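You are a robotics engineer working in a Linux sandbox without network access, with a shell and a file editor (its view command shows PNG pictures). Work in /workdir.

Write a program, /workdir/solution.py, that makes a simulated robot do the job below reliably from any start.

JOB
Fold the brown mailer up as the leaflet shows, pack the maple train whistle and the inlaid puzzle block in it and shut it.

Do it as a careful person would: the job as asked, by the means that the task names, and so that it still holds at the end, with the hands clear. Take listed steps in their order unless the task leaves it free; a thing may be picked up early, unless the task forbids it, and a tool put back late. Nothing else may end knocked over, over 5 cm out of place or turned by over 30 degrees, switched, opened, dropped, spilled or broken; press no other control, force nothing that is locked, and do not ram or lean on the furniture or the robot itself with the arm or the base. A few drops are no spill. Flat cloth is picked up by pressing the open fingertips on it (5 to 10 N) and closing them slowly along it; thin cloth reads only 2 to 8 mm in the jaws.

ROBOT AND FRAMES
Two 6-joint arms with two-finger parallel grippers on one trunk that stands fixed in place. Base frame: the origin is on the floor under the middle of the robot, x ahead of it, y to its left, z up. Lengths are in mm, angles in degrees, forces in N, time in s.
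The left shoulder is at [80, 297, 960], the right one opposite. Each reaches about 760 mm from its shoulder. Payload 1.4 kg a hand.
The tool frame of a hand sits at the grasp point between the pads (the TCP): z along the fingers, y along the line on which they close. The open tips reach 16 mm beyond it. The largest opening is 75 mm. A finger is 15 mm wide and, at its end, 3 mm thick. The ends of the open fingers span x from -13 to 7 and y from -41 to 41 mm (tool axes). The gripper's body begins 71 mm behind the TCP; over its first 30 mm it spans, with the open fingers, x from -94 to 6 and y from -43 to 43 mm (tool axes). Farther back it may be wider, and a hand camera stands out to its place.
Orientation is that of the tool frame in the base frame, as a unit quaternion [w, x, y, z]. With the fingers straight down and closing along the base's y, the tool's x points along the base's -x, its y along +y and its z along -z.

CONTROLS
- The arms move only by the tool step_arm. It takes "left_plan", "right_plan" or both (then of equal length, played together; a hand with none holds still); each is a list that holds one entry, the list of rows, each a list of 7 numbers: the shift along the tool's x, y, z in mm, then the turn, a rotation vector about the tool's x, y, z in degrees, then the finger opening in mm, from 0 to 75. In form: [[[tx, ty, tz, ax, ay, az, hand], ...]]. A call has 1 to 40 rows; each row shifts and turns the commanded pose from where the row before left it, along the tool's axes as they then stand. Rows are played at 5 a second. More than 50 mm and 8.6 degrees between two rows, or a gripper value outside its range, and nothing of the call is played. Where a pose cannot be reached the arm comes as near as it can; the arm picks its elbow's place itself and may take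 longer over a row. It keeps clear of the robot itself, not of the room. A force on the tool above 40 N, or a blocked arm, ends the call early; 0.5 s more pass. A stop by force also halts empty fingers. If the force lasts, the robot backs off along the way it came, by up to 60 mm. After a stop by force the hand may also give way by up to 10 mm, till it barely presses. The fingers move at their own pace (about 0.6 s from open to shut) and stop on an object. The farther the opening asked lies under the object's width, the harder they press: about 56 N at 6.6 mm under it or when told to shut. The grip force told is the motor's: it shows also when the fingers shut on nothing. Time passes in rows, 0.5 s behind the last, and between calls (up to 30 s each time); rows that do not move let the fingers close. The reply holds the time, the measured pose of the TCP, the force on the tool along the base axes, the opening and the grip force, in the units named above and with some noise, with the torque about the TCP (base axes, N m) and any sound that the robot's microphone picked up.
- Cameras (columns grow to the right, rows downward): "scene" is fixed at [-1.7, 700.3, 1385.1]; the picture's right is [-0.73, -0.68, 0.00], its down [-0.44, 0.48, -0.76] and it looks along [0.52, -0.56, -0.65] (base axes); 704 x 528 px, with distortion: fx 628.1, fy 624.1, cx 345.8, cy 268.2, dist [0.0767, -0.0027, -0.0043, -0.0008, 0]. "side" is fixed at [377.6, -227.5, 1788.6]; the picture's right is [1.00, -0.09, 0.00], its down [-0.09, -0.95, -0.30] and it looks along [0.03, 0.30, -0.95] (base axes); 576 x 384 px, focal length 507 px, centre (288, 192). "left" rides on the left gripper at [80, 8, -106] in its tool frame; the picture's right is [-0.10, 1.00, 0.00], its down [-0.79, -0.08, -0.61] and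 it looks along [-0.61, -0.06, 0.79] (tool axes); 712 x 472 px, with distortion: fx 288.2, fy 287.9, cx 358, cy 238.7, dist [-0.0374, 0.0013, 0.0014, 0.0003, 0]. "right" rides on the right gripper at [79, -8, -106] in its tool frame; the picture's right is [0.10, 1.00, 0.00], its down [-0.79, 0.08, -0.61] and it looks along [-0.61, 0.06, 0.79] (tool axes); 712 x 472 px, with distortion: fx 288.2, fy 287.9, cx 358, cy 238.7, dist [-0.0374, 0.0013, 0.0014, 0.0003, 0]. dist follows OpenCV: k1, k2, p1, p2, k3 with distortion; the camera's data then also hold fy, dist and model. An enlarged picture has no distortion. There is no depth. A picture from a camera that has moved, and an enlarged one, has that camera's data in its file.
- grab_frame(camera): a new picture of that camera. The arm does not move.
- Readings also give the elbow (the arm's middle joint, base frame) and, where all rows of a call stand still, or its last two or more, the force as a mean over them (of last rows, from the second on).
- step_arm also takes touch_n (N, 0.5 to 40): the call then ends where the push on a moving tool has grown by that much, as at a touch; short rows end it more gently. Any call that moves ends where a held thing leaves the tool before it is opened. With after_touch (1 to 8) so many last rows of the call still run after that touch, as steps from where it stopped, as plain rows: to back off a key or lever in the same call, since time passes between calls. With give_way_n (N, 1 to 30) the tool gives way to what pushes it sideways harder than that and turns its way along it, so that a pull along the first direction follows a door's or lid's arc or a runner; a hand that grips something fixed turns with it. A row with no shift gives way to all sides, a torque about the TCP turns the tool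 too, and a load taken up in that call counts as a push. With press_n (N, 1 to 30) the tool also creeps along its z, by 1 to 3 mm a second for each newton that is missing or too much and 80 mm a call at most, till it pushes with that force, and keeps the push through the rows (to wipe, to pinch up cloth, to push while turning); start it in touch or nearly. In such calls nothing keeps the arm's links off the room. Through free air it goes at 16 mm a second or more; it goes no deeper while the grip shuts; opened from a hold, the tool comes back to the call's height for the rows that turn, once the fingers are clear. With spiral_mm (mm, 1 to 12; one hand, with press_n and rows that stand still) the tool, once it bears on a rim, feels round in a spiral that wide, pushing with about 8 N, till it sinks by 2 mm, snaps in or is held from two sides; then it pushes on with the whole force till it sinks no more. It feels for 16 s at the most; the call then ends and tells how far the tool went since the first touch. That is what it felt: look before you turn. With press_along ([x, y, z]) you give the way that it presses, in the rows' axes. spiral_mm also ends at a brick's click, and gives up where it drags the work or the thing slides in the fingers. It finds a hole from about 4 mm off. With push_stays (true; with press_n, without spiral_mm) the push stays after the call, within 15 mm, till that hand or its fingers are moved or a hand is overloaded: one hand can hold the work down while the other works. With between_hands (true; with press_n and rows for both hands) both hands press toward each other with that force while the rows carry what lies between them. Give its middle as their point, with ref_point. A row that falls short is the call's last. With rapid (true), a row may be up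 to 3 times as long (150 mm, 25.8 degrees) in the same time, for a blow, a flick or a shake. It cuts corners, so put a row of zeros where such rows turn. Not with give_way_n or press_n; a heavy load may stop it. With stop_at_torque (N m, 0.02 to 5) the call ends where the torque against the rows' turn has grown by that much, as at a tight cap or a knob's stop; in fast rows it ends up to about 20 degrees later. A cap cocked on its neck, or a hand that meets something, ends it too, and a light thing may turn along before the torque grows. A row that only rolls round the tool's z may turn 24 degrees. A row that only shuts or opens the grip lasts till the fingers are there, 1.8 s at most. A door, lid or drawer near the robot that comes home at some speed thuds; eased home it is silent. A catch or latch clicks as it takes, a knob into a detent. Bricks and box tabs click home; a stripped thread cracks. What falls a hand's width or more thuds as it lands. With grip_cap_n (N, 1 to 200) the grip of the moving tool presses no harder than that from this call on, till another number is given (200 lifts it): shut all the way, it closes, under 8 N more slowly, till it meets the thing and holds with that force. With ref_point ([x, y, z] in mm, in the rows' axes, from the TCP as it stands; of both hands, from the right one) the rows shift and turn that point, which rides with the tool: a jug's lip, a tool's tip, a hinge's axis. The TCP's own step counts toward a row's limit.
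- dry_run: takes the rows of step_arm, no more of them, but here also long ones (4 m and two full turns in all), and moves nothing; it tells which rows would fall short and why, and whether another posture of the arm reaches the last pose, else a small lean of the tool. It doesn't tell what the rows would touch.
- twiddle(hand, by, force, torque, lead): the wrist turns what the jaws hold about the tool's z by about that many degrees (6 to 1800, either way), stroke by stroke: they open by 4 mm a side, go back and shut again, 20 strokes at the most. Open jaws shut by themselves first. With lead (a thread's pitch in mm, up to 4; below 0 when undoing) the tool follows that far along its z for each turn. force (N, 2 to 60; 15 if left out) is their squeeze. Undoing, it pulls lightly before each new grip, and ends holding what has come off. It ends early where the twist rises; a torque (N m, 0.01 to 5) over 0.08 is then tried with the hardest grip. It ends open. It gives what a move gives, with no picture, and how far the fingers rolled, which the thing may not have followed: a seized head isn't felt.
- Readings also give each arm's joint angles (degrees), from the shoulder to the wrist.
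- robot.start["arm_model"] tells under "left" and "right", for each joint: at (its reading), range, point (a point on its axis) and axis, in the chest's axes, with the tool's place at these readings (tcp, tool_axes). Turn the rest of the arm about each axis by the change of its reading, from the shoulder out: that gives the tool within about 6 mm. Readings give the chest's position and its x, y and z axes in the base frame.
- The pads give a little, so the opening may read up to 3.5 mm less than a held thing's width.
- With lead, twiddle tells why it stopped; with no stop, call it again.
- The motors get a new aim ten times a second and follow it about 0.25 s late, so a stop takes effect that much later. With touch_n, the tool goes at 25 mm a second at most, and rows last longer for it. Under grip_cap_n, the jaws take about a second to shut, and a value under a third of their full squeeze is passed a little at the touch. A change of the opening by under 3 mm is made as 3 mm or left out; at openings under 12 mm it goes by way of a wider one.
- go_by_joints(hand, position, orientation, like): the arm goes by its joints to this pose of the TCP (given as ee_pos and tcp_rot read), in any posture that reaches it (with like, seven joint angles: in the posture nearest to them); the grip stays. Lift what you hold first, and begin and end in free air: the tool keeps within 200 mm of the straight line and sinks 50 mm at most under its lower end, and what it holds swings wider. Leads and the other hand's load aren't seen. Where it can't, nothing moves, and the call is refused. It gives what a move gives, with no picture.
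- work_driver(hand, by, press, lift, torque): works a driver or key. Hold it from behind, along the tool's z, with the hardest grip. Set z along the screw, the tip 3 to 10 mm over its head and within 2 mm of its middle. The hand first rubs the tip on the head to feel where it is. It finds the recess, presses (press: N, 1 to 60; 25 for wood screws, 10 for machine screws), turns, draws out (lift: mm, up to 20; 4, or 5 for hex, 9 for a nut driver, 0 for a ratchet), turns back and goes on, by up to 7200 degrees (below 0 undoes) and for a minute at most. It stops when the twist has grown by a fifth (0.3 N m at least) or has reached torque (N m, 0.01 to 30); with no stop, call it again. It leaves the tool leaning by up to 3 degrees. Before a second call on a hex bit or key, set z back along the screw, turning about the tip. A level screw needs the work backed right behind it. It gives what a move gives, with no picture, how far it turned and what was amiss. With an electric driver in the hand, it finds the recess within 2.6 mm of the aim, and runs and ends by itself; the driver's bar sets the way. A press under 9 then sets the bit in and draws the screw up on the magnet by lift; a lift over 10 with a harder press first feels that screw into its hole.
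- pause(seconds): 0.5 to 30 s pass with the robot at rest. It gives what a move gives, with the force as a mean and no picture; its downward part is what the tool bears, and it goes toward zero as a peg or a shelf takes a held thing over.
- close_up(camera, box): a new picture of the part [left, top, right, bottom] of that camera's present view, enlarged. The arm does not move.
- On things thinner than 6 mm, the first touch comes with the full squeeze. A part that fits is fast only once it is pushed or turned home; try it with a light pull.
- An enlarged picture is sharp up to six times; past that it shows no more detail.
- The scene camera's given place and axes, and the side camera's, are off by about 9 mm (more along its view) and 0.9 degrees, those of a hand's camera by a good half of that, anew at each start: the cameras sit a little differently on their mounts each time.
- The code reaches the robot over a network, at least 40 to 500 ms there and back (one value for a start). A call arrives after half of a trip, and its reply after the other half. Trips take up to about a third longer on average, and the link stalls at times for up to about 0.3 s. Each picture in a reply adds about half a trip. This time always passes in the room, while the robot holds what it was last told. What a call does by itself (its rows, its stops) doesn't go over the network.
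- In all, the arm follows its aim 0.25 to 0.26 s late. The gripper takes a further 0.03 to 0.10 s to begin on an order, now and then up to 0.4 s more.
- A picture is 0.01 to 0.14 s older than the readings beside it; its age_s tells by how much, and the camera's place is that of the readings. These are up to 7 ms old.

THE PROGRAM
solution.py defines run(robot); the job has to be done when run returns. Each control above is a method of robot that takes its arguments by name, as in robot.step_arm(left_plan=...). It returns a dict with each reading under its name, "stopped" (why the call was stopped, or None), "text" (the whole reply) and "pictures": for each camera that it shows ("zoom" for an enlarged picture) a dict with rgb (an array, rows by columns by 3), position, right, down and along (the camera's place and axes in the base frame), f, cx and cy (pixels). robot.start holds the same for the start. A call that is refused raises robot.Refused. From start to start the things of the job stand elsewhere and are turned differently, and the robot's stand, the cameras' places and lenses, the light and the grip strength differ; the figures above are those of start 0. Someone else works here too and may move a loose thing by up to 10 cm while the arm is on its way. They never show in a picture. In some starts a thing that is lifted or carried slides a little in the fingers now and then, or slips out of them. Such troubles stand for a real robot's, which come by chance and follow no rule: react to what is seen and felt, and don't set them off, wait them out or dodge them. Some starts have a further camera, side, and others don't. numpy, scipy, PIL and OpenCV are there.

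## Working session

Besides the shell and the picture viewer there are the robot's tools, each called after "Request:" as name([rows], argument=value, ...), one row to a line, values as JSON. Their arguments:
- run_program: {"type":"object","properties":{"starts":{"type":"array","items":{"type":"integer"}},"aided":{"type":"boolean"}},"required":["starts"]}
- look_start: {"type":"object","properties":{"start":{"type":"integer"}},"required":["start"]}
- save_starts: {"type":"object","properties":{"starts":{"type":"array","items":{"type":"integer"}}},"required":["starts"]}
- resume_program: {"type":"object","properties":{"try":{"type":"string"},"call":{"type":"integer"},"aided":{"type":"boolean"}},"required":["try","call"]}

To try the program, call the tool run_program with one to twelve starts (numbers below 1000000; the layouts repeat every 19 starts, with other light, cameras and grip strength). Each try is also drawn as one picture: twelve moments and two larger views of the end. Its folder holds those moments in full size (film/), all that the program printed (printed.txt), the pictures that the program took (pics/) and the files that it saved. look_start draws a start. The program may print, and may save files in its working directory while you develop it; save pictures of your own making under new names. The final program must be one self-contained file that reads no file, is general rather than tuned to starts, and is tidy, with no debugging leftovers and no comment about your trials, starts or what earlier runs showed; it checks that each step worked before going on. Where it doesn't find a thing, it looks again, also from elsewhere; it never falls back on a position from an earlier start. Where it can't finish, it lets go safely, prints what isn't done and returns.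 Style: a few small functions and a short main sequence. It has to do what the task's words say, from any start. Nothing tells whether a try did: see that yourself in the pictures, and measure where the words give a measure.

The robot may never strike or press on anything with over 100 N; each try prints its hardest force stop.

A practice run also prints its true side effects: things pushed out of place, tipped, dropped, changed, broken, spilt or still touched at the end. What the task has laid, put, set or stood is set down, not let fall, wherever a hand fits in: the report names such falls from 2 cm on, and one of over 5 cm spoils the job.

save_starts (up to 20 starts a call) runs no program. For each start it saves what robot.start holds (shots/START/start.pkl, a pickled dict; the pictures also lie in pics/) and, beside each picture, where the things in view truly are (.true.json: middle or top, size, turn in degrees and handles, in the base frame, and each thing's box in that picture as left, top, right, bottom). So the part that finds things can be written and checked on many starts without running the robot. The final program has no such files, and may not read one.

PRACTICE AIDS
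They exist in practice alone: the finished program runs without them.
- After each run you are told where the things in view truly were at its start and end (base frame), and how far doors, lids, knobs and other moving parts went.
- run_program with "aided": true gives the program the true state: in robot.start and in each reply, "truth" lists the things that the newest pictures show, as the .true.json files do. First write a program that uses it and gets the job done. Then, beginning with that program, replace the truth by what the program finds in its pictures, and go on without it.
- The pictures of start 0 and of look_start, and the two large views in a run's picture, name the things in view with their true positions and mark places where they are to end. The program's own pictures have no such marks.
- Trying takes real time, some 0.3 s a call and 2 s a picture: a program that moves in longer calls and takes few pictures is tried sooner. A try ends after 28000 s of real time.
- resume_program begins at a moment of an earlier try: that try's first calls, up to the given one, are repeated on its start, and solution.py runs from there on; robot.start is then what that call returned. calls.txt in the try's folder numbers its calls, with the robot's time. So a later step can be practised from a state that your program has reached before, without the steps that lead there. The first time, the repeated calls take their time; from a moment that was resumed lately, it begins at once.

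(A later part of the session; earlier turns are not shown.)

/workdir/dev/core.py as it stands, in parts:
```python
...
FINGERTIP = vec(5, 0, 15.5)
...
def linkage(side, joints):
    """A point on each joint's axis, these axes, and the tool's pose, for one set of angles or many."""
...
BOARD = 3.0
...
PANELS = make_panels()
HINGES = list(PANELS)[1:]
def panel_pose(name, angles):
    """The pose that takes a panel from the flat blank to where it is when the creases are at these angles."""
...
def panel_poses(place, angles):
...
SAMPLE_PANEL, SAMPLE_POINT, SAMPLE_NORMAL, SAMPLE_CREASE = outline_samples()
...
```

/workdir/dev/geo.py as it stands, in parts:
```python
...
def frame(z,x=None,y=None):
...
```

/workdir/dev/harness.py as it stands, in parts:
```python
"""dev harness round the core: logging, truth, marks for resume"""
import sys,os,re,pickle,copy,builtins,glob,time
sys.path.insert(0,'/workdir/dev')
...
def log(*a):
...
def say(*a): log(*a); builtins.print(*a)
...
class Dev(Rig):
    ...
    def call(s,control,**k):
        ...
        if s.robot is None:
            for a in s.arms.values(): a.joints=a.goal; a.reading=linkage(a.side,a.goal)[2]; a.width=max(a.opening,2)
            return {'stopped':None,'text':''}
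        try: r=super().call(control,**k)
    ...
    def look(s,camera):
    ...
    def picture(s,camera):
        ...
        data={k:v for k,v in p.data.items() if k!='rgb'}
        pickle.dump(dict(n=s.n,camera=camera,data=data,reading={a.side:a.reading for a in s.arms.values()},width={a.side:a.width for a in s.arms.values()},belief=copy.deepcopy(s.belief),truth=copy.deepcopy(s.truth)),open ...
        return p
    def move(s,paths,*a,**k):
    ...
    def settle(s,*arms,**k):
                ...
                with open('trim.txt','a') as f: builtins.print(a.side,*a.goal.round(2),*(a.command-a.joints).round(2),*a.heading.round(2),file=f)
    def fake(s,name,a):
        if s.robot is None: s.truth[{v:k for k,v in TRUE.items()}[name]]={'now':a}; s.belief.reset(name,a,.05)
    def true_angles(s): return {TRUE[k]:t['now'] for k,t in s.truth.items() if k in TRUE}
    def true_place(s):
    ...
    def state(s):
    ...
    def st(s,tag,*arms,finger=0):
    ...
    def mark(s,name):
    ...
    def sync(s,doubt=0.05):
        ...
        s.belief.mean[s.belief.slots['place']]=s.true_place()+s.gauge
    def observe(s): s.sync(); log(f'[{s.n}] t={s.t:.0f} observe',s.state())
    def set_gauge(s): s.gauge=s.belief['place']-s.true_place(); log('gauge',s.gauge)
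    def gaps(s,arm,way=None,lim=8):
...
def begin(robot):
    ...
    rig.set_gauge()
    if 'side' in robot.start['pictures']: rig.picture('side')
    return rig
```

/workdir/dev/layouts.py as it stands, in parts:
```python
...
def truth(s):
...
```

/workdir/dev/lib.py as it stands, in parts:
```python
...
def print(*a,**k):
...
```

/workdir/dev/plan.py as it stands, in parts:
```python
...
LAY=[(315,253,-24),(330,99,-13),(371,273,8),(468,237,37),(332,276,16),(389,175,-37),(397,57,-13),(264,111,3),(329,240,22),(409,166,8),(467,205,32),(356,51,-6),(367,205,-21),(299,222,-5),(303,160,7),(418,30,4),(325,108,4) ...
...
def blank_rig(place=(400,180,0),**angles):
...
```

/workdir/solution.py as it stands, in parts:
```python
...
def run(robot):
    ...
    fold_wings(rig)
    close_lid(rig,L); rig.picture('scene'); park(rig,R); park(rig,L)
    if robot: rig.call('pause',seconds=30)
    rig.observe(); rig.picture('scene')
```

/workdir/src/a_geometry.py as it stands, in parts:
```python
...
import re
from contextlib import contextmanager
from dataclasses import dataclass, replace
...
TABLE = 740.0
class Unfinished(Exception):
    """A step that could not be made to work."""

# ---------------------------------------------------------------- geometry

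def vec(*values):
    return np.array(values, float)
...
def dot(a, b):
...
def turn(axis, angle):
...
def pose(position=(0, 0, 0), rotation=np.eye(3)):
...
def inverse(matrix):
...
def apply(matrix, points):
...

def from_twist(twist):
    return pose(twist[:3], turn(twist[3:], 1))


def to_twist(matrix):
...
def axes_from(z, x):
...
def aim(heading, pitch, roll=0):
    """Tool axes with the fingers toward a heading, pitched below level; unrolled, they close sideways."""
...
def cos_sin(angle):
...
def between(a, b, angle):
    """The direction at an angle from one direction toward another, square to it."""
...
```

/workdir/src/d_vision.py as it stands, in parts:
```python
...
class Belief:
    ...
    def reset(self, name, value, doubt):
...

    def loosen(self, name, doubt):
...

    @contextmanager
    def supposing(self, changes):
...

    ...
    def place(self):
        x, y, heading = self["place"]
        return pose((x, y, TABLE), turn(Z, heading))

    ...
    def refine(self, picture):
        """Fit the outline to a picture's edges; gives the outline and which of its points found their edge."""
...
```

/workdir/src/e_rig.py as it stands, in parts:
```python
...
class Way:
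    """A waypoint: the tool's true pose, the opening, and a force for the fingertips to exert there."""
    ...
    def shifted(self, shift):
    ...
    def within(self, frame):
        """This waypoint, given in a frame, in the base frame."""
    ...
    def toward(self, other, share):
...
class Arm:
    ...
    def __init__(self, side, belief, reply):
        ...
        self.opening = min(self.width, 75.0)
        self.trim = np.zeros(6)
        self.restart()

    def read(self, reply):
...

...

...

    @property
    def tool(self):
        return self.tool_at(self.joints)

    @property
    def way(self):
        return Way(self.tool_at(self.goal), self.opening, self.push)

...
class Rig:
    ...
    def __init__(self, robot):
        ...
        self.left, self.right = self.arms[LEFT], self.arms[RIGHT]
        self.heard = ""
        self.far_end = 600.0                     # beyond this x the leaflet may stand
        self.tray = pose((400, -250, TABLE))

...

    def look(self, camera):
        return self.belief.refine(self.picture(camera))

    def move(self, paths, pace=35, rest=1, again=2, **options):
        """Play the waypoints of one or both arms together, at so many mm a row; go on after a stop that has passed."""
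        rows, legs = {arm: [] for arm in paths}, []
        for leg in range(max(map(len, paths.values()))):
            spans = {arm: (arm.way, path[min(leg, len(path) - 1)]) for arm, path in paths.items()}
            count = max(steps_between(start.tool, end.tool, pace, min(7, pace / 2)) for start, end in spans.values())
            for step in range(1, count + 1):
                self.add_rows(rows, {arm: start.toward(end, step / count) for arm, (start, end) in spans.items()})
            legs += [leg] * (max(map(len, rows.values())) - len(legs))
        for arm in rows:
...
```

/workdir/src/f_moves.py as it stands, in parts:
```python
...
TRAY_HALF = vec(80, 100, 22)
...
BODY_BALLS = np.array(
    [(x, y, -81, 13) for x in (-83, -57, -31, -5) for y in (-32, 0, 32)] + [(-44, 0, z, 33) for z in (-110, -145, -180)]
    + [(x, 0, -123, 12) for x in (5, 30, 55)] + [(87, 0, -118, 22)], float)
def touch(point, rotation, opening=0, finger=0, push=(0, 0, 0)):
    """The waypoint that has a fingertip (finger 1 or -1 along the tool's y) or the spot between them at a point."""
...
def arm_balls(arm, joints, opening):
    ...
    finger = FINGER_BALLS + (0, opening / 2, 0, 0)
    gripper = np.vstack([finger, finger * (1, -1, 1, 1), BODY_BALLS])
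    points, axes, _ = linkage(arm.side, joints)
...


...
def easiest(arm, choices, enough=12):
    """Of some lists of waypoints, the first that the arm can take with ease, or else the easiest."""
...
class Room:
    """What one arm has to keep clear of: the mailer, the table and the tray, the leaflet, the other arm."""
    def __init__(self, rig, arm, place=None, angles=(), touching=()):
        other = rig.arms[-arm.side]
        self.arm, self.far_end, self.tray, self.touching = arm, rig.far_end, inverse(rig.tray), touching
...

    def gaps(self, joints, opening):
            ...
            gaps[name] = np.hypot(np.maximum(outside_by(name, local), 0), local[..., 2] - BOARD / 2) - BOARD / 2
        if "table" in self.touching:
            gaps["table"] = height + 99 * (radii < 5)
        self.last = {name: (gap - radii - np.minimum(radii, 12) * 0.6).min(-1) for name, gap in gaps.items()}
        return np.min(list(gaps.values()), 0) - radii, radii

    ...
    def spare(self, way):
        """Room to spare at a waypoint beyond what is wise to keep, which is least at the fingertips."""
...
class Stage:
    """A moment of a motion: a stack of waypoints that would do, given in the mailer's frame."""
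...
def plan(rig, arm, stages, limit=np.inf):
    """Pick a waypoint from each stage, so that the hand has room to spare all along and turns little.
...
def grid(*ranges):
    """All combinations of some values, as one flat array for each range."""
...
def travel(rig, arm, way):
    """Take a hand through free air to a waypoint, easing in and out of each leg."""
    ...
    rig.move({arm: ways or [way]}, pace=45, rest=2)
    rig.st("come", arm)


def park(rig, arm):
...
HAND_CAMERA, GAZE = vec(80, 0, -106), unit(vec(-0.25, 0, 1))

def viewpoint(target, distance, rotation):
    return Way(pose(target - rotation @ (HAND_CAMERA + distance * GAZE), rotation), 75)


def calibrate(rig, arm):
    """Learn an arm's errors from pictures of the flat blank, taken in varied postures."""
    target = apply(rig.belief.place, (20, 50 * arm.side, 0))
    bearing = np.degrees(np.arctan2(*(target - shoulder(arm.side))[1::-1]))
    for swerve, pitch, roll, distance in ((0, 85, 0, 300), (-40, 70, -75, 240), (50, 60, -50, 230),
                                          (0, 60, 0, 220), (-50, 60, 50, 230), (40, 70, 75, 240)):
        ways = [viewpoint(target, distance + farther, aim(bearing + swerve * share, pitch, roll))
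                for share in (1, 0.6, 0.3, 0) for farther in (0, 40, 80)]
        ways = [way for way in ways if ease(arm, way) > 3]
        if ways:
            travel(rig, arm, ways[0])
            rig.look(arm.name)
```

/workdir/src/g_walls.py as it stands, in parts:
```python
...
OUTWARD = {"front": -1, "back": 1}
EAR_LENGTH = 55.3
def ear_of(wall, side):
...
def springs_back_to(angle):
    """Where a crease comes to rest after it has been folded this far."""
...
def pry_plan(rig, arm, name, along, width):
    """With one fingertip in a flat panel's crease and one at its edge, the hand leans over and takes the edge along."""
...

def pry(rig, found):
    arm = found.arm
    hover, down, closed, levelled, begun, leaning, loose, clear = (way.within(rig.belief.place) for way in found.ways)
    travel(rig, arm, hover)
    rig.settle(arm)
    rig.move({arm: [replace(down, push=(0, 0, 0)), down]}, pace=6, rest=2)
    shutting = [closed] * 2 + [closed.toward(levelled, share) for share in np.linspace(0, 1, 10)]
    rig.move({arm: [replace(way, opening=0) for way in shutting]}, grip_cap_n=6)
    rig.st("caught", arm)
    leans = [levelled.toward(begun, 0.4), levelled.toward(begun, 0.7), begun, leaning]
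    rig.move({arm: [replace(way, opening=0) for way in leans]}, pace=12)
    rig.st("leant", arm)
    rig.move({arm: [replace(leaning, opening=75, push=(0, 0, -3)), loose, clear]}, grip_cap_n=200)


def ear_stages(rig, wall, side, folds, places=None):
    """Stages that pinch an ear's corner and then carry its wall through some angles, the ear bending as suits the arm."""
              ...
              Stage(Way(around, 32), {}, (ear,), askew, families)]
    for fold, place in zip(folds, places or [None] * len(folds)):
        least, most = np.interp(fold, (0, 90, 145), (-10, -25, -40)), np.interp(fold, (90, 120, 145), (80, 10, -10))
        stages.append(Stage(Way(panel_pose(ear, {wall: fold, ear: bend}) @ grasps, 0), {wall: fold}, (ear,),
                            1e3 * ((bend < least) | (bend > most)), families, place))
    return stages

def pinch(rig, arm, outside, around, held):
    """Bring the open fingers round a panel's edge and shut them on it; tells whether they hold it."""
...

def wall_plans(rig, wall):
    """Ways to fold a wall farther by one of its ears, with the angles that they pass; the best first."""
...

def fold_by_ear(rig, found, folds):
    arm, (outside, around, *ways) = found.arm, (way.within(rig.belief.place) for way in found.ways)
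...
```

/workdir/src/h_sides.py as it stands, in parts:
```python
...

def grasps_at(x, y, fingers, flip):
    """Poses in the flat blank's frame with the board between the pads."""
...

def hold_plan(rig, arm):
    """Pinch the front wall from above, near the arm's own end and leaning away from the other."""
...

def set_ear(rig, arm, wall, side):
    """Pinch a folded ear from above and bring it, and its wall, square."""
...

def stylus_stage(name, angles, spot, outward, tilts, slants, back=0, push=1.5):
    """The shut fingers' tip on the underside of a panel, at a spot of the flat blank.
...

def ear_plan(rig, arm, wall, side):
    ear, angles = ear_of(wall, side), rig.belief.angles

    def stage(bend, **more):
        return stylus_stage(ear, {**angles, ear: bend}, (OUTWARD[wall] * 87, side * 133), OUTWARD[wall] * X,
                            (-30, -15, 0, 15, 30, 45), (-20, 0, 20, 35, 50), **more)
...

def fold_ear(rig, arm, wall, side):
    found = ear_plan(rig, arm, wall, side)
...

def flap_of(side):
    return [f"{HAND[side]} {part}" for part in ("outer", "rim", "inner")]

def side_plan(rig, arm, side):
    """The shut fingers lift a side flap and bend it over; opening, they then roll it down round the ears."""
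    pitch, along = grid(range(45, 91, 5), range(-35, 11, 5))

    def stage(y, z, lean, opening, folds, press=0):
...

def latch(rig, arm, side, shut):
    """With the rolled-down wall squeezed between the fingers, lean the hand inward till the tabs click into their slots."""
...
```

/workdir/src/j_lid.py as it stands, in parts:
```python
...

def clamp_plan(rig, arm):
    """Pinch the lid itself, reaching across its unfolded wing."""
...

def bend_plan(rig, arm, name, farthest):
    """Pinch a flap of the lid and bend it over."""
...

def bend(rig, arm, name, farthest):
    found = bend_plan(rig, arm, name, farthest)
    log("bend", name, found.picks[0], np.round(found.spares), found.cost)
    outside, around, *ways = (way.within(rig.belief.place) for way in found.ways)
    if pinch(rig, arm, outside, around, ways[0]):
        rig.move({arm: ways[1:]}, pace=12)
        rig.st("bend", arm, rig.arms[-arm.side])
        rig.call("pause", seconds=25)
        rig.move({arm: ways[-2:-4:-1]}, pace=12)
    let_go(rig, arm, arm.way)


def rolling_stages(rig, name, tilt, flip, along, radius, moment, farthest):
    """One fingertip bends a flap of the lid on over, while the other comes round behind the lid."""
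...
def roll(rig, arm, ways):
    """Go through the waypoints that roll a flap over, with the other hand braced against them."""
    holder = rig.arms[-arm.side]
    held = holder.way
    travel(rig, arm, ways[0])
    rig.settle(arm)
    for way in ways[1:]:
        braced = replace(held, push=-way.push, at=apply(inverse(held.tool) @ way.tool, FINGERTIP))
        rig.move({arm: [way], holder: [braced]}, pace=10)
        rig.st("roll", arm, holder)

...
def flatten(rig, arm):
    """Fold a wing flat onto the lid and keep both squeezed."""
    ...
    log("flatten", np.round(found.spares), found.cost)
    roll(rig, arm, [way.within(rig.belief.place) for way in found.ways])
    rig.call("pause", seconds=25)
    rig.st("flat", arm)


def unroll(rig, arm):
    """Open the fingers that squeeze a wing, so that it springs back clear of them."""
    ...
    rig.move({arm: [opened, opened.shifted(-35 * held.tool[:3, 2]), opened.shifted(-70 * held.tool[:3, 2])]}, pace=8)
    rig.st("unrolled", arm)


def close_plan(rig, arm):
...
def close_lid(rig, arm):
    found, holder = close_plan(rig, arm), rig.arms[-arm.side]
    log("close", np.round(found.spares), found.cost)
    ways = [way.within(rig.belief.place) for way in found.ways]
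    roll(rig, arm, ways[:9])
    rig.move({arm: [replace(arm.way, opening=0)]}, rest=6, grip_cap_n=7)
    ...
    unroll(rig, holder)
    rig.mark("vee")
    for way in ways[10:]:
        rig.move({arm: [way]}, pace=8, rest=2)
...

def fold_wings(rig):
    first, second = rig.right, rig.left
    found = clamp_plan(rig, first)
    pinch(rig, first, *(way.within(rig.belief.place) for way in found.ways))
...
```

```bash
cd /workdir; cp -r src src_ctx6; python3 - <<'E'
import re
def sub(f,a,b,n=1):
    t=open(f).read(); assert t.count(a)>=1,(f,a); open(f,'w').write(t.replace(a,b) if n==0 else t.replace(a,b,n))
def cut(f,a,b,new=''):
    t=open(f).read(); i=t.index(a); j=t.index(b,i) if b else len(t); open(f,'w').write(t[:i]+new+t[j:])
f='src/a_geometry.py'
sub(f,'from contextlib import contextmanager','from contextlib import contextmanager, suppress')
sub(f,'''

# ---------------------------------------------------------------- geometry''','''

class Astray(Exception):
    """Things are not as a motion was planned for; it is broken off, to be planned anew."""


# ---------------------------------------------------------------- geometry''')
sub(f,'''def from_twist(twist):''','''def on_table(place):
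    """The pose for a place on the table: x, y and heading."""
    return pose((*place[:2], TABLE), turn(Z, place[2]))


def from_twist(twist):''')
f='src/d_vision.py'
sub(f,'''        x, y, heading = self["place"]
        return pose((x, y, TABLE), turn(Z, heading))''','''        return on_table(self["place"])''')
sub(f,'''    @contextmanager''','''    def expect(self, angles=(), doubt=15):
        """Take note of what a motion should have done; it may also have shifted the mailer."""
        self.loosen("place", (4, 4, 2))
        for name, angle in dict(angles).items():
            self.reset(name, angle, doubt)

    @contextmanager''')
f='src/e_rig.py'
sub(f,'''        self.trim = np.zeros(6)
''','''        self.trim = np.zeros(6)
        self.load = np.zeros((0, 4))             # balls that fill what it carries
''')
sub(f,'''    @property
    def way(self):''','''    @property
    def holds(self):
        return self.opening == 0 and self.width > 0.8

    @property
    def way(self):''')
sub(f,'''    def look(self, camera):
        return self.belief.refine(self.picture(camera))
''','''    def look(self, camera):
        return self.belief.refine(self.picture(camera))

    def study(self, pictures):
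        pass

    def glance(self, arm):
        pass

    def other(self, arm):
        return self.arms[-arm.side]
''')
f='src/f_moves.py'
sub(f,'np.vstack([finger, finger * (1, -1, 1, 1), BODY_BALLS])','np.vstack([finger, finger * (1, -1, 1, 1), BODY_BALLS, arm.load])')
sub(f,'other = rig.arms[-arm.side]','other = rig.other(arm)')
sub(f,'''        if "table" in self.touching:
            gaps["table"] = height + 99 * (radii < 5)
''','''        for name in {"table", "tray"} & set(self.touching):
            gaps[name] = gaps[name] + 99 * (radii < 5)
''')
sub(f,'''    rig.st("come", arm)
''','')
sub(f,'''def viewpoint(target, distance, rotation):
    return Way(pose(target - rotation @ (HAND_CAMERA + distance * GAZE), rotation), 75)
''','''def viewpoint(target, distance, rotation):
    return Way(pose(target - dot(rotation, (HAND_CAMERA + np.multiply.outer(distance, GAZE))[..., None, :]), rotation), 75)


def lookout(rig, arm, target, heading, pitch, distance):
    """The waypoint that shows a point of the mailer's frame most nearly from where it is asked."""
    swerve, nod, roll, farther = grid(range(-40, 41, 10), range(-10, 21, 10), range(-60, 61, 30), (-40, 0, 40))
    ways = viewpoint(target, distance + farther, aim(heading + swerve, pitch + nod, roll))
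    costs = (swerve / 25) ** 2 + (nod / 15) ** 2 + (roll / 70) ** 2 + (farther / 50) ** 2
    return plan(rig, arm, [Stage(ways, {}, (), costs)]).ways[0].within(rig.belief.place)


def survey(rig):
    """Look at the mailer with each free hand, from its own side."""
    free, pictures = [arm for arm in rig.arms.values() if not arm.holds], []
    for arm in free:
        park(rig, arm)
    for arm in free:
        travel(rig, arm, lookout(rig, arm, vec(15, 15 * arm.side, 45), -45 * arm.side, 66, 350))
        pictures.append(rig.picture(arm.name))
        park(rig, arm)
    rig.study(pictures)


def approach(rig, found):
    """Take a hand to the start of a plan and look from there; gives the plan's waypoints in the base frame."""
    arm = found.arm
    travel(rig, arm, found.ways[0].within(rig.belief.place))
    rig.glance(arm)
    ways = [way.within(rig.belief.place) for way in found.ways]
    rig.move({arm: ways[:1]})
    rig.settle(arm)
    return ways


def insist(rig, failure, done, step, *arguments, tries=4):
    """Repeat a step until the pictures show that it has worked."""
    for _ in range(tries):
        if done():
            return
        log(f"--- {step.__name__}", *[getattr(each, "name", each) for each in arguments])
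        with suppress(Astray):
            step(rig, *arguments)
        survey(rig)
    if not done():
        raise Unfinished(failure)
''')
open(f,'a').write('''

# ---------------------------------------------------------------- pinching panels

def grasps_at(x, y, fingers, flip):
    """Poses in the flat blank's frame with the board between the pads."""
    x, y, z = np.broadcast_arrays(x, y, np.full(len(flip), BOARD / 2))
    return pose(np.column_stack([x, y, z]), axes_from(fingers, flip[:, None] * np.cross(Z, fingers)))


def grip_plan(rig, arm, name, grasps, goals, costs=0, also=(), places=None):
    """Pinch a panel in one of some ways and take it through some sets of crease angles, or places."""
    angles, families, touching = rig.belief.angles, np.arange(len(grasps)), (name, *also)
    around = panel_pose(name, angles) @ grasps
    return plan(rig, arm, [Stage(Way(around @ pose(-40 * Z), 32), {}, touching, 0, families),
                           Stage(Way(around, 32), {}, touching, costs, families),
                           *(Stage(Way(panel_pose(name, {**angles, **goal}) @ grasps, 0), goal, touching, 0, families, place)
                             for goal, place in zip(goals, places or [None] * len(goals)))])


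def pinch(rig, found):
    """Bring the open fingers round a panel's edge and shut them on it; gives the plan's further waypoints."""
    arm, (_, around, held, *rest) = found.arm, approach(rig, found)
    log("pinch", arm.name, np.round(found.spares), round(found.cost, 1))
    rig.move({arm: [around]}, pace=8, rest=2)
    rig.move({arm: [around.toward(held, share) for share in (0.25, 0.5, 0.75, 1)]}, pace=8, rest=3, grip_cap_n=200)
    rig.st("shut", arm)
    rig.belief.expect()
    if not arm.holds:
        let_go(rig, arm, around)
        raise Astray
    return [held, *rest]


def let_go(rig, arm, way=None):
    """Open the fingers, on the way to a waypoint, and draw them back."""
    way = replace(way or arm.way, opening=32, push=(0, 0, 0))
    rig.move({arm: [replace(arm.way, opening=20, push=(0, 0, 0)), way]}, pace=15)
    back = easiest(arm, [[way.shifted(up * Z - (45 - up) * way.tool[:3, 2])] for up in (0, 20, 40)])
    rig.move({arm: back}, pace=15)
    rig.st("away", arm)


def clamp_plan(rig, arm, places=(None,)):
    """Pinch the lid itself, reaching across its unfolded wing."""
    slant, flip, along = grid(range(0, 56, 5), (1, -1), (170, 185, 200))
    grasps = grasps_at(along, arm.side * 80, -between(arm.side * Y, X, slant), flip)
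    return grip_plan(rig, arm, "lid", grasps, [{}] * len(places), ((slant - 30) / 40) ** 2, (f"{arm.name} wing",), places)


def drag(rig, target):
    """Slide the mailer by its lid to a place, or as far toward it as a hand gets."""
    stops = np.linspace(rig.belief["place"], target, 6)
    places = [on_table(stop) for stop in stops]
    found = min((clamp_plan(rig, arm, places) for arm in rig.arms.values()), key=lambda each: each.cost)
    pinch(rig, found)
    rig.move({found.arm: list(map(Way.within, found.ways[2:], places))}, pace=12, rest=3)
    rig.belief.reset("place", target, (8, 8, 4))
    rig.st("dragged", found.arm)
    let_go(rig, found.arm)


def clear_of_tray(rig, x, y, heading):
    """A place for the mailer, moved as far to the left as keeps its low panels off the tray."""
    poses = panel_poses(on_table((x, 0, heading)), rig.belief.angles)
    points = np.vstack([apply(panel, SAMPLE_POINT[SAMPLE_PANEL == name]) for name, panel in poses.items()])
    while np.linalg.norm(np.maximum(abs(apply(inverse(rig.tray), points + y * Y)) - TRAY_HALF, 0), axis=1).min() < 30:
        y += 5
    return vec(x, y, heading)


def move_to(rig, x, y, heading):
    target = clear_of_tray(rig, x, y, heading)
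    insist(rig, "the mailer does not move to where it can be worked on",
           lambda: (abs(rig.belief["place"] - target) < (14, 18, 6)).all(), drag, target)
''')
f='src/g_walls.py'
cut(f,'def pry(rig, found):','def ear_stages','''def pry(rig, found):
    arm, (_, down, closed, levelled, begun, leaning, loose, clear) = found.arm, approach(rig, found)
    log("pry", arm.name, np.round(found.spares), round(found.cost, 1))
    rig.move({arm: [replace(down, push=(0, 0, 0)), down]}, pace=6, rest=2)
    shutting = [closed] * 2 + [closed.toward(levelled, share) for share in np.linspace(0, 1, 10)]
    rig.move({arm: [replace(way, opening=0) for way in shutting]}, grip_cap_n=6)
    rig.st("caught", arm)
    leans = [levelled.toward(begun, 0.4), levelled.toward(begun, 0.7), begun, leaning]
    rig.move({arm: [replace(way, opening=0) for way in leans]}, pace=12)
    rig.st("leant", arm)
    rig.move({arm: [replace(leaning, opening=75, push=(0, 0, -3)), loose, clear]}, grip_cap_n=200)


''')
cut(f,'def pinch(rig, arm','def wall_plans')
cut(f,'def fold_by_ear',None,'''def fold_by_ear(rig, wall, found, folds):
    arm, ways, rest = found.arm, pinch(rig, found), springs_back_to(folds[-1])
    rig.move({arm: [replace(way, push=(0, 0, -3)) for way in ways[1:]]}, pace=12)
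    rig.st(f"fold {folds[-1]:.0f}", arm)
    rig.call("pause", seconds=25)
    rig.move({arm: [replace(way, push=(0, 0, -1.5)) for way, fold in zip(ways, folds) if fold > rest + 22][::-1] or ways[-1:]},
             pace=12)
    let_go(rig, arm, ways[abs(folds - rest - 8).argmin()])
    rig.belief.expect({wall: rest + 5, **{ear_of(wall, side): 10 for side in HAND}})


def prospect(rig, wall, passes):
    """Where a wall would rest after so many of the best folds, less what they cost."""
    found = wall_plans(rig, wall)[:passes]
    if not found:
        return min(rig.belief[wall], 80)
    best, folds = found[0]
    with rig.belief.supposing({wall: max(rig.belief[wall], springs_back_to(folds[-1]) + 5)}):
        return prospect(rig, wall, passes - 1) - best.cost / 3


def lift_ear(rig, wall):
    """Pry up that ear of a flat wall by which the wall will fold farthest."""
    def worth(side):
        with rig.belief.supposing({ear_of(wall, side): 26}):
            return prospect(rig, wall, 2 if wall == "back" else 1)

    choices = [(pry_plan(rig, arm, ear_of(wall, side), OUTWARD[wall] * 83, EAR_LENGTH), side, merit)
               for side, merit in zip(HAND, map(worth, HAND)) for arm in rig.arms.values()]
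    log("choices", [(each.arm.name, side, round(merit), round(each.cost)) for each, side, merit in choices])
    found, side, _ = max(choices, key=lambda choice: choice[2] - choice[0].cost)
    pry(rig, found)
    rig.belief.expect({ear_of(wall, side): 24})


def raise_wall(rig, wall):
    """One step toward having a wall stand: lift an ear of it, or fold it by a lifted one."""
    if found := wall_plans(rig, wall):
        fold_by_ear(rig, wall, *found[0])
    else:
        lift_ear(rig, wall)


def raise_walls(rig):
    insist(rig, "the back wall does not stand", lambda: rig.belief["back"] > 72, raise_wall, "back", tries=9)
    move_to(rig, 425, 190, np.copysign(20, rig.belief["place"][2]))
    insist(rig, "the front wall does not stand", lambda: rig.belief["front"] > 55, raise_wall, "front", tries=9)
''')
sub(f,'def ear_stages(rig, wall, side, folds, places=None):','def ear_stages(rig, wall, side, folds):')
sub(f,'for fold, place in zip(folds, places or [None] * len(folds)):','for fold in folds:')
sub(f,'families, place))','families))')

f='src/h_sides.py'
cut(f,'def grasps_at','def hold_plan')
cut(f,'def set_ear','def stylus_stage','''def take_hold(rig, arm):
    if rig.other(arm).holds:
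        let_go(rig, rig.other(arm))
        park(rig, rig.other(arm))
        raise Astray
    held, = pinch(rig, hold_plan(rig, arm))
    rig.move({arm: [replace(held, push=(0, 0, -4))]})
    rig.belief.expect({"front": 87}, 4)


def hold(rig, arm):
    insist(rig, "the front wall cannot be held", lambda: arm.holds, take_hold, arm)


def set_ear(rig, arm, wall):
    """Pinch a folded ear from above and bring it, and its wall, square."""
    ear = ear_of(wall, arm.side)
    slant, flip = grid(range(0, 61, 5), (1, -1))
    grasps = grasps_at(OUTWARD[wall] * 99, arm.side * 130, -between(OUTWARD[wall] * X, arm.side * Y, slant), flip)
    _, beyond, square = pinch(rig, grip_plan(rig, arm, ear, grasps, [{}, {wall: 92, ear: 90}, {wall: 86, ear: 90}]))
    rig.move({arm: [beyond]}, pace=6, rest=8)
    rig.st("beyond", arm)
    rig.move({arm: [square]}, pace=3)
    let_go(rig, arm)
    rig.belief.expect({wall: 84, ear: 90}, 4)


''')
sub(f,'def ear_plan(rig, arm, wall, side):\n    ear, angles = ear_of(wall, side), rig.belief.angles','def ear_plan(rig, arm, wall):\n    ear, angles = ear_of(wall, arm.side), rig.belief.angles')
sub(f,'(OUTWARD[wall] * 87, side * 133)','(OUTWARD[wall] * 87, arm.side * 133)')
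cut(f,'def fold_ear','def flap_of','''def fold_ear(rig, arm, wall):
    hold(rig, rig.other(arm))
    found = ear_plan(rig, arm, wall)
    log("ear", np.round(found.spares), found.cost)
    _, *ways, loose, clear = approach(rig, found)
    rig.move({arm: ways}, pace=12)
    rig.call("pause", seconds=20)
    rig.st("swept", arm)
    rig.move({arm: [*ways[-2:-4:-1], loose, clear]}, pace=15)
    rig.belief.expect({ear_of(wall, arm.side): 86})


def fold_ears(rig):
    for arm in (rig.right, rig.left):
        for wall in OUTWARD:
            ear = ear_of(wall, arm.side)
            insist(rig, f"the {ear} does not stay in", lambda: rig.belief[ear] > 72, fold_ear, arm, wall)


''')
sub(f,'def side_plan(rig, arm, side):','def side_plan(rig, arm):')
sub(f,'''    pitch, along = grid(range(45, 91, 5), range(-35, 11, 5))
''','''    side, (pitch, along) = arm.side, grid(range(45, 91, 5), range(-35, 11, 5))
''')
cut(f,'def latch',None,'''def latch(rig, arm, shut):
    """With the rolled-down wall squeezed between the fingers, lean the hand inward till the tabs click into their slots."""
    centre, rig.heard = apply(shut.tool, FINGERTIP) * (1, 0, 0) + (0, arm.side * 94.5, 10), ""

    def way(lean, press):
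        return touch(centre, turn(X, arm.side * lean) @ shut.tool[:3, :3], push=(0, 0, -press)).within(rig.belief.place)

    room = Room(rig, arm, touching=("table", *PANELS))
    for lean, press in ((0, 8), (4, 10), (8, 12), (12, 14), (16, 16), (20, 16), (24, 16)):
        log("latch room", round(room.spare(way(lean, press))))
        if "click" in rig.heard or room.spare(way(lean, press)) < -8:
            break
        rig.move({arm: [way(lean, press)]}, pace=6, rest=3)
        rig.st(f"lean {lean}", arm)
    rig.move({arm: [way(0, 4)]}, pace=6)
    return "click" in rig.heard


def fold_side(rig, arm):
    """Tip the mailer so that the fingers get under a side flap, then roll the flap up, over and down."""
    side, holder = arm.side, rig.other(arm)
    hold(rig, holder)
    if rig.belief["back"] < 83 or abs(rig.belief[ear_of("back", side)] - 90) > 5:
        set_ear(rig, arm, "back")
    found, held = side_plan(rig, arm), holder.way
    log("side", np.round(found.spares), found.cost)
    ways = approach(rig, found)
    pivot = rig.belief.place @ pose((0, -side * (100 if rig.belief[flap_of(-side)[0]] > 60 else 150), 0))
    rig.move({holder: [replace(held.within(pivot @ pose(rotation=turn(X, side * 7.5)) @ inverse(pivot)), push=(0, 0, 0))]}, pace=4)
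    rig.move({arm: ways[1:3]}, pace=10)
    rig.st("under", arm)
    rig.move({arm: [ways[3]], holder: [held]}, pace=6)
    rig.move({arm: ways[4:10]}, pace=10)
    rig.st("over", arm)
    rig.move({arm: ways[10:-2]}, pace=6, rest=4)
    rig.st("shut", arm, holder)
    rig.belief.expect({**dict(zip(flap_of(side), (90, 78, 102))), "front": 88, "back": 88}, 7)
    rig.mark(f"squeezed {arm.name}")
    latch(rig, arm, found.ways[-3])
    rig.move({arm: ways[-2:]}, pace=10)
    rig.st("out", arm)


def rim_plan(rig, arm):
    """Both fingertips press on the rim of a side wall, which drives its tabs home."""
    heading, pitch, tilt = grid((90, -90), (80, 85, 90, 95, 100), range(0, 21, 5))
    rotation = turn(Y, -tilt) @ aim(heading, pitch)

    def stage(height, press):
        ways = touch(vec(0, arm.side * 93.5, height) + 3 * rotation[:, :, 0], rotation, 50, 0, (0, 0, -press))
        return Stage(ways, {}, flap_of(arm.side), ((pitch - 90) / 10) ** 2 + (tilt / 5) ** 2, np.arange(len(tilt)))

    return plan(rig, arm, [stage(85, 0), stage(64, 0), *(stage(63, press) for press in (5, 10, 15, 20, 25, 12, 0)), stage(90, 0)])


def press_rim(rig, arm):
    found = rim_plan(rig, arm)
    log("rim", np.round(found.spares), found.cost)
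    _, *ways = approach(rig, found)
    for way in ways:
        rig.move({arm: [way]}, pace=6, rest=3)
        rig.st("rim", arm)
    rig.belief.expect(dict.fromkeys(flap_of(arm.side), 90), 7)


def fold_sides(rig):
    for arm in (rig.left, rig.right):
        outer, rim, inner = flap_of(arm.side)
        insist(rig, f"the {arm.name} side wall does not stay folded",
               lambda: rig.belief[outer] > 82 and rig.belief[rim] + rig.belief[inner] > 170, fold_side, arm, tries=1)
        rig.mark(f"side {arm.name}")
    let_go(rig, rig.left)
    survey(rig)
    move_to(rig, 385, 100, 0)
    for arm in rig.arms.values():
        insist(rig, f"the tabs of the {arm.name} side wall are not home", lambda: rig.belief[f"{arm.name} rim"] > 84, press_rim, arm)
''')

f='src/j_lid.py'
cut(f,'def clamp_plan','def bend_plan')
cut(f,'def bend(rig','def rolling_stages','''def bend(rig, arm, name, farthest):
    ways = pinch(rig, bend_plan(rig, arm, name, farthest))
    rig.move({arm: ways[1:]}, pace=12)
    rig.st("bend", arm, rig.other(arm))
    rig.call("pause", seconds=25)
    rig.move({arm: ways[-2:-4:-1]}, pace=12)
    let_go(rig, arm)
    rig.belief.expect({name: springs_back_to(farthest) + 7})


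''')
sub(f,'''    holder = rig.arms[-arm.side]
    held = holder.way
    travel(rig, arm, ways[0])
    rig.settle(arm)
    for way in ways[1:]:''','''    holder = rig.other(arm)
    held = holder.way
    for way in ways:''')
sub(f,'''        rig.st("roll", arm, holder)''','''    rig.st("roll", arm, holder)''')
sub(f,'''    roll(rig, arm, [way.within(rig.belief.place) for way in found.ways])
    rig.call("pause", seconds=25)
    rig.st("flat", arm)
''','''    roll(rig, arm, approach(rig, found)[1:])
    rig.call("pause", seconds=25)
    rig.belief.expect({f"{arm.name} wing": 172}, 3)
''')
sub(f,'''    rig.st("unrolled", arm)
''','''    rig.belief.expect({f"{arm.name} wing": 104})
    rig.st("unrolled", arm)
''')
sub(f,'found, holder = close_plan(rig, arm), rig.arms[-arm.side]','found, holder = close_plan(rig, arm), rig.other(arm)')
sub(f,'''    ways = [way.within(rig.belief.place) for way in found.ways]
    roll(rig, arm, ways[:9])''','''    ways = approach(rig, found)
    roll(rig, arm, ways[1:9])''')
sub(f,'''    rig.mark("vee")
''','')
cut(f,'''

def fold_wings''',None,'''    rig.belief.expect({"lid": 90, "tuck": 90}, 5)


def shut_lid(rig):
    first, second = rig.right, rig.left
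    pinch(rig, clamp_plan(rig, first))
    survey(rig)
    bend(rig, second, f"{second.name} wing", 120)
    survey(rig)
    flatten(rig, second)
    let_go(rig, first)
    survey(rig)
    bend(rig, first, f"{first.name} wing", 120)
    survey(rig)
    bend(rig, first, "tuck", 82)
    survey(rig)
    flatten(rig, first)
    unroll(rig, second)
    survey(rig)
    rig.mark("wings")
    close_lid(rig, second)
    survey(rig)
''')
open('src/i_pack.py','w').write('''# ---------------------------------------------------------------- packing

@dataclass
class Item:
    name: str
    size: np.ndarray
    spot: float            # where it goes, along the mailer's x
    pose: np.ndarray = None


def make_items():
    return [Item("puzzle block", vec(75, 48, 17), 20), Item("whistle", vec(110, 32, 17), -28)]


def pack_plan(rig, arm, item):
    """Take an item across its width and lay it along a wall of the mailer, leaning away from that wall."""
    lying, width = inverse(rig.belief.place) @ item.pose, item.size[1]

    def stage(centre, heading, leans, favoured, up, opening, touching):
        pitch, flip, lean = grid(range(60, 121, 10), (0, 180), leans)
        grasps = touch((0, 0, 4.5 - item.size[2] / 2), aim(0, pitch)).tool @ pose(3 * X)
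        rise = up + width / 2 * abs(cos_sin(lean)[1])
        tools = pose(centre + np.outer(rise, Z), turn(Z, heading) @ turn(X, lean) @ turn(Z, flip)) @ grasps
        return Stage(Way(tools, opening), {}, touching, ((lean - favoured) / 6) ** 2 + ((pitch - 90) / 30) ** 2, pitch)

    heading, away = to_twist(lying)[5], -np.sign(item.spot)
    taking = [stage(lying[:3, 3], heading, range(-15, 16, 3), 0, up, width + 22, ("tray", "table")) for up in (60, 0)]
    laying = [stage(vec(item.spot, 0, BOARD + item.size[2] / 2), 90, away * np.arange(6, 22, 3), away * 12, up, width + 6,
                    ("table", "floor")) for up in (80, 0)]
    return plan(rig, arm, taking + laying)


def pack(rig, item):
    found = min((pack_plan(rig, arm, item) for arm in rig.arms.values()), key=lambda each: each.cost)
    log("pack", found.arm.name, np.round(found.spares), found.cost)
    arm, (_, around, _, laid) = found.arm, (way.within(rig.belief.place) for way in found.ways)
    travel(rig, arm, around.shifted(60 * Z))
    rig.settle(arm)
    rig.glance(arm)
    rig.move({arm: [around.shifted(20 * Z), around]}, pace=10, rest=2)
    rig.move({arm: [replace(around, opening=0)]}, rest=5, grip_cap_n=200)
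    rig.st("grip", arm)
    rig.move({arm: [replace(around.shifted(30 * Z), opening=0)]}, pace=10)
    arm.load = np.array([(*apply(inverse(around.tool) @ item.pose, (x * item.size[0], 0, 0)), 20) for x in (-0.4, -0.2, 0.2, 0.4)])
    travel(rig, arm, replace(laid.shifted(80 * Z), opening=0))
    rig.settle(arm)
    rig.glance(arm)
    rig.move({arm: [replace(laid.shifted(up * Z), opening=0) for up in (40, 10, 0)]}, pace=8, rest=3)
    rig.st("laid", arm)
    arm.load = arm.load[:0]
    rig.move({arm: [laid]}, rest=4)
    rig.move({arm: [laid.shifted(-25 * laid.tool[:3, 2]), laid.shifted(-25 * laid.tool[:3, 2] + 70 * Z)]}, pace=8)
    item.pose = rig.belief.place @ pose((item.spot, 0, BOARD + item.size[2] / 2), turn(Z, 90))


def is_packed(rig, item):
    return (abs(apply(inverse(rig.belief.place), item.pose[:3, 3])) < (50, 80, 45)).all()
''')
open('src/m_main.py','w').write('''# ---------------------------------------------------------------- the job

def steps(rig):
    raise_walls(rig)
    rig.mark("walls")
    move_to(rig, 385, 195, 0)
    fold_ears(rig)
    rig.mark("ears")
    fold_sides(rig)
    rig.mark("open")
    for item in rig.items:
        insist(rig, f"the {item.name} is not in the mailer", lambda: is_packed(rig, item), pack, item)
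    rig.mark("packed")
    shut_lid(rig)
''')
sub('src/e_rig.py','''        self.heard = ""
''','''        self.heard, self.items = "", make_items()
''')
f='dev/harness.py'
cut(f,'    def fake(s','    def true_angles')
sub(f,'''    def observe(s): s.sync(); log(f'[{s.n}] t={s.t:.0f} observe',s.state())''','''    def sync_items(s):
        for it,n in zip(s.items,('inlaid puzzle block','maple train whistle')):
            t=s.truth.get(n)
            if t: it.pose=pose(vec(*t['centre'])+(*s.gauge[:2],0),turn(Z,t['yaw']))
    def study(s,pictures):
        if s.robot is None:
            for k in HINGES: s.belief.reset(k,s.belief[k],.05)
            return
        s.sync(); s.sync_items(); log(f'[{s.n}] t={s.t:.0f} seen',s.state())
    def glance(s,arm):
        if s.robot is None: return
        s.picture(arm.name); before=s.belief['place'].copy(); s.sync()
        if (abs(before-s.belief['place'])>(15,15,6)).any(): log('!! MOVED',before,s.belief['place']); raise Astray''')
sub(f,"pickle.dump(dict(n=s.n,camera=camera,","pickle.dump(dict(n=s.n,camera=camera,why=sys._getframe(1).f_code.co_name,")
sub(f,'''    if 'side' in robot.start['pictures']: rig.picture('side')
''','''    rig.picture('scene')
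    for t,h in (((430,-200,TABLE),10),((430,-200,TABLE),40)):
        travel(rig,rig.right,viewpoint(vec(*t),380,aim(h,85 if h==10 else 70))); rig.picture('right')
    park(rig,rig.right)
    rig.sync_items(); a,b=(it.pose for it in rig.items); rig.tray=on_table((*(a+b)[:2,3]/2,to_twist(b)[5]-3))
''')
E
cd dev; python3 build.py; cat > t27.py <<'E'
"""dry run of the whole job on a layout"""
from plan import *
import json,core,time
def dry(s):
    rig=blank_rig(LAY[s]); T={}
    for f in glob.glob(f'/workdir/shots/{s}/pics/*.true.json'):
        for t in json.load(open(f))['things']: rig.truth[t['name']]=t
    rig.sync_items(); rig.truth={}; a,b=(it.pose for it in rig.items); rig.tray=on_table((*(a+b)[:2,3]/2,to_twist(b)[5]-3))
    rig.far_end=apply(rig.belief.place,[(286,70,0),(286,-70,0)])[:,0].max()+10
    os.makedirs(f'/tmp/dry/{s}',exist_ok=True); os.chdir(f'/tmp/dry/{s}'); open('log.txt','w'); t=time.time()
    try: steps(rig)
    except Unfinished as e: log('UNFINISHED',e)
    print(s,round(time.time()-t),'s',rig.n,'calls',flush=True)
for s in sys.argv[1:]: dry(int(s))
E
timeout 550 python3 t27.py 9; cut -c1-170 /tmp/dry/9/log.txt | grep -v "^\[" 
```

```text
1505 lines
9 49 s 357 calls
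--- raise_wall back
choices [('left', 1, 73, 6), ('right', 1, 73, 111326), ('left', -1, 73, 6), ('right', -1, 73, 44066)]
pry left [40. 28. 28. 31. 31.  7.  7. 31.] 5.7
--- raise_wall back
pinch left [ 1. -2.  6. 25. 25. 25. 24. -5.] 15.1
--- raise_wall back
pinch left [4. 6. 6. 5. 4. 4. 5. 6. 7. 7.] 8.1
--- drag [425. 190.  20.]
pinch left [14. 25. 25. 25. 25. 25. 25. 25.] 0.0
--- raise_wall front
choices [('left', 1, 11, 5), ('right', 1, 11, 56471), ('left', -1, 65, 5), ('right', -1, 65, 13)]
pry left [29. 28. 28. 31. 31. 14. 26. 40.] 5.0
--- raise_wall front
pinch right [ 7. -2. 10. 16. 16. 16. 16.  8. -3. -3. -3. -2.] 17.2
MARK walls 76 t=0 
--- drag [385. 195.   0.]
pinch left [28. 25. 25. 25. 25. 20. 14.  9.] 0.1
--- fold_ear right front
--- take_hold left
pinch left [ 8. 12.  7.] 1.1
ear [23. 25. 23. 15. 24. 19. 22. 20. 13. 18. 19.] 5.470161142124841
--- fold_ear right back
ear [11. 11. 21. 12. 17. 20. 11.  7.  5. 16. 21.] 3.703679978703196
--- fold_ear left front
ear [16. 14. 19. 24. 24. 21. 23. 16.  8. 13. 16.] 2.7331064878931195
--- fold_ear left back
ear [ 9.  5.  8. 22. 24. 18. 10.  6.  6. 19. 36.] 4.078009591671916
MARK ears 118 t=0 
--- fold_side left
side [10. 16. 23. 24. 31. 29. 17.  9. 11. 14. 13. 15. 15. 12. 11. 12. 15.] 2.622811001916085
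MARK squeezed left 125 t=0 
latch room 25
latch room 25
latch room 26
latch room 26
latch room 27
latch room 28
latch room 29
MARK side left 137 t=0 
--- fold_side right
--- take_hold left
--- take_hold left
pinch left [ 7. 13. 11.] 0.5
side [28. 18. 23. 40. 52. 28. 18. 11. 14. 12. 11. 10. 10. 10. 10. 10. 12.] 2.7835386782294185
MARK squeezed right 159 t=0 
latch room 36
latch room 34
latch room 22
latch room 8
latch room -6
!! hands gap 164 (-2, 0)
latch room -24
MARK side right 169 t=0 
--- drag [385. 100.   0.]
pinch left [ 5. 15. 15. 19. 19. 19. 19. 19.] 0.3
--- press_rim left
rim [5. 4. 4. 4. 4. 4. 4. 4. 4. 5.] 2.7800334940934364
--- press_rim right
rim [12.  2.  2.  2.  2.  2.  2.  2.  2. 12.] 14.6830803033405
MARK open 223 t=0 
--- pack puzzle block
pack right [20. 15.  3.  0.] 2.6535461571867116
--- pack whistle
pack right [19. 14. 13. -6.] 9.690613287855616
MARK packed 251 t=0 
pinch right [15. 19.  9.] 0.2
pinch left [ 9. 17. 17. 18. 18. 18. 14.  9.  1.] 5.1
flatten [ 5. 18. 13.  9. 23. 23. 21. 19. 18.] 2.5280437910345923
pinch right [25. 23. 17. 17. 17. 17. 17. 17. 14.] 4.4
pinch right [18. 21. 15. 15. 15. 15. 15. 15. 10.] 2.1
flatten [-1.  6.  6.  6.  7.  7.  8.  4.  2.] 2.71369730591876
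MARK wings 327 t=0 
close [-2.  9. 14. 16. 15. 10.  8. 22. 24. 24. 29. 27. 28. 27. 24. 26. 11. 21. 19.  7. 42.] 5.6339841524257945
```

```bash
cd /workdir; python3 - <<'E'
f='dev/harness.py'; t=open(f).read()
t=t.replace("""            for a in s.arms.values(): a.joints=a.goal; a.reading=linkage(a.side,a.goal)[2]; a.width=max(a.opening,2)
""","""            grips=any(fr.name in('pinch','flatten','pack') for fr in traceback.extract_stack()) and not any(fr.name=='travel' for fr in traceback.extract_stack())
            for a in s.arms.values():
                a.joints=a.goal; a.reading=linkage(a.side,a.goal)[2]
                if a.opening or f'{a.name}_plan' in k and (a.width>2 or grips): a.width=a.opening or 2*grips
""").replace("import sys,os,re","import traceback,sys,os,re")
open(f,'w').write(t)
E
cat > solution.py <<'E'
import sys; sys.path.insert(0,'/workdir/dev')
from plan import *
def run(robot):
    rig=begin(robot); rig.mark('begun')
    try: steps(rig); say('DONE',rig.state())
    except Unfinished as e: say('UNFINISHED',e,rig.state())
    except Astray: say('ASTRAY',rig.state())
E
cd dev; (timeout 550 python3 t27.py 0 3 5 & timeout 550 python3 t27.py 6 7 17; wait); for s in 0 3 5 6 7 17; do echo "== $s"; cut -c1-150 /tmp/dry/$s/log.txt | grep -v "^\[" | grep -vE "latch room|MARK" | awk '/^---/{h=$0; next} {n=$NF+0; if ($1=="choices"||$1=="!!"||$1=="UNFINISHED"||n>9) print h, $0}'; done
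```

```text
6 87 s 392 calls
0 92 s 389 calls
3 63 s 388 calls
7 78 s 392 calls
17 73 s 394 calls
5 85 s 394 calls
== 0
--- raise_wall back choices [('left', 1, 72, 5), ('right', 1, 72, 111321), ('left', -1, 70, 5), ('right', -1, 70, 67407)]
--- raise_wall back pinch left [ 6. -2.  9. 28. 28. 28.  6.] 14.3
--- raise_wall back pinch left [5. 2. 5. 7. 6. 4. 4. 4. 4. 5.] 17.7
--- raise_wall front choices [('left', 1, 68, 5), ('right', 1, 68, 111321), ('left', -1, 25, 5), ('right', -1, 25, 45560)]
--- take_hold left !! hands gap 194 (5, 0)
--- press_rim right rim [12.  2.  2.  2.  2.  2.  2.  2.  2. 12.] 14.6830803033405
--- pack whistle pack right [-1. -1. 13. -6.] 16.222488602787596
== 3
--- raise_wall back choices [('left', 1, 75, 8), ('right', 1, 75, 155374), ('left', -1, 0, 10), ('right', -1, 0, 155374)]
--- raise_wall front choices [('left', 1, 11, 5), ('right', 1, 11, 88416), ('left', -1, 59, 5), ('right', -1, 59, 38)]
--- raise_wall front pinch right [ 2. -2.  2. 14. 14. 14. 14. 14. 13.  7. -2.] 9.2
--- take_hold left !! hands gap 193 (5, 0)
--- press_rim right rim [12.  2.  2.  2.  2.  2.  2.  2.  2. 12.] 14.6830803033405
--- pack puzzle block pack right [30. 15.  3.  0.] 9.091025232309814
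--- pack whistle pack right [ 3.  1. 13. -6.] 17.076285502934294
== 5
--- raise_wall back choices [('left', 1, 55, 5), ('right', 1, 55, 111321), ('left', -1, 72, 5), ('right', -1, 72, 46457)]
--- raise_wall back pinch right [-5. -4. -2.  6. 11. 16. 17. 17.  7.] 18.7
--- raise_wall back !! reach 16 (-1, 0, 'right', [30.0, 43.0, 114.0, -1.0, 37.0, -118.0])
--- raise_wall front choices [('left', 1, 68, 5), ('right', 1, 68, 111321), ('left', -1, 27, 5), ('right', -1, 27, 45560)]
--- take_hold left !! hands gap 199 (-2, 0)
--- press_rim right rim [12.  2.  2.  2.  2.  2.  2.  2.  2. 12.] 14.6830803033405
--- pack puzzle block pack right [28. 15.  3.  0.] 18.28640439195006
--- pack whistle pack right [53. 14. 13. -6.] 23.909863230704026
== 6
--- raise_wall back choices [('left', 1, 72, 6), ('right', 1, 72, 88118), ('left', -1, 73, 7), ('right', -1, 73, 1371)]
--- raise_wall back pinch left [4. 3. 4. 4. 4. 6. 7. 8. 8.] 12.3
--- raise_wall front choices [('left', 1, 68, 5), ('right', 1, 68, 111321), ('left', -1, 27, 5), ('right', -1, 27, 45560)]
--- take_hold left !! hands gap 196 (-2, 0)
--- press_rim right rim [12.  2.  2.  2.  2.  2.  2.  2.  2. 12.] 14.6830803033405
--- pack puzzle block pack right [ 3. -0.  3.  0.] 10.215773729841434
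--- pack puzzle block !! reach 259 (-1, 0, 'right', [-3.0, 73.0, 29.0, 71.0, 78.0, -105.0])
--- pack whistle pack right [-2. -2. -6. -4.] 19.324049162009608
--- pack whistle !! reach 280 (-5, 1, 'right', [52.0, 68.0, 25.0, 82.0, 79.0, -37.0])
== 7
--- raise_wall back choices [('left', 1, 71, 5), ('right', 1, 71, 88114), ('left', -1, 71, 5), ('right', -1, 71, 16)]
--- raise_wall back pinch left [-1. -4. 11. 19. 16. 12.  9.  4. -2.] 19.7
--- raise_wall back pinch left [14.  0. 11.  8.  2. -4.  3. 15. 16.  1.] 11.0
--- raise_wall front choices [('left', 1, 12, 5), ('right', 1, 12, 56471), ('left', -1, 65, 5), ('right', -1, 65, 13)]
--- raise_wall front pinch right [ 7. -2. 10. 16. 16. 16. 16.  8. -3. -3. -3. -2.] 17.2
--- take_hold left !! hands gap 199 (-2, 0)
--- press_rim right rim [12.  2.  2.  2.  2.  2.  2.  2.  2. 12.] 14.6830803033405
--- pack whistle pack right [24. -2. -6. -4.] 26.418836810600126
--- pack whistle !! platform 274 right 5
--- pack whistle !! platform 275 right 5
--- pack whistle !! reach 280 (-5, 1, 'right', [52.0, 68.0, 25.0, 82.0, 79.0, -37.0])
== 17
--- raise_wall back choices [('left', 1, 0, 8), ('right', 1, 0, 155374), ('left', -1, 75, 7), ('right', -1, 75, 155654)]
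--- raise_wall front choices [('left', 1, 68, 5), ('right', 1, 68, 111321), ('left', -1, 27, 5), ('right', -1, 27, 45560)]
--- take_hold left !! hands gap 199 (-2, 0)
--- press_rim right rim [12.  2.  2.  2.  2.  2.  2.  2.  2. 12.] 14.6830803033405
--- pack puzzle block pack right [-5. -5.  1. -3.] 23.086131070071893
--- pack puzzle block !! reach 265 (-3, 0, 'right', [56.0, 73.0, 27.0, 70.0, 103.0, -35.0])
--- pack puzzle block !! reach 267 (-16, 1, 'right', [57.0, 74.0, 14.0, 83.0, 103.0, -34.0])
--- pack whistle pack right [42. 14. 13. -6.] 27.3766317664358
```

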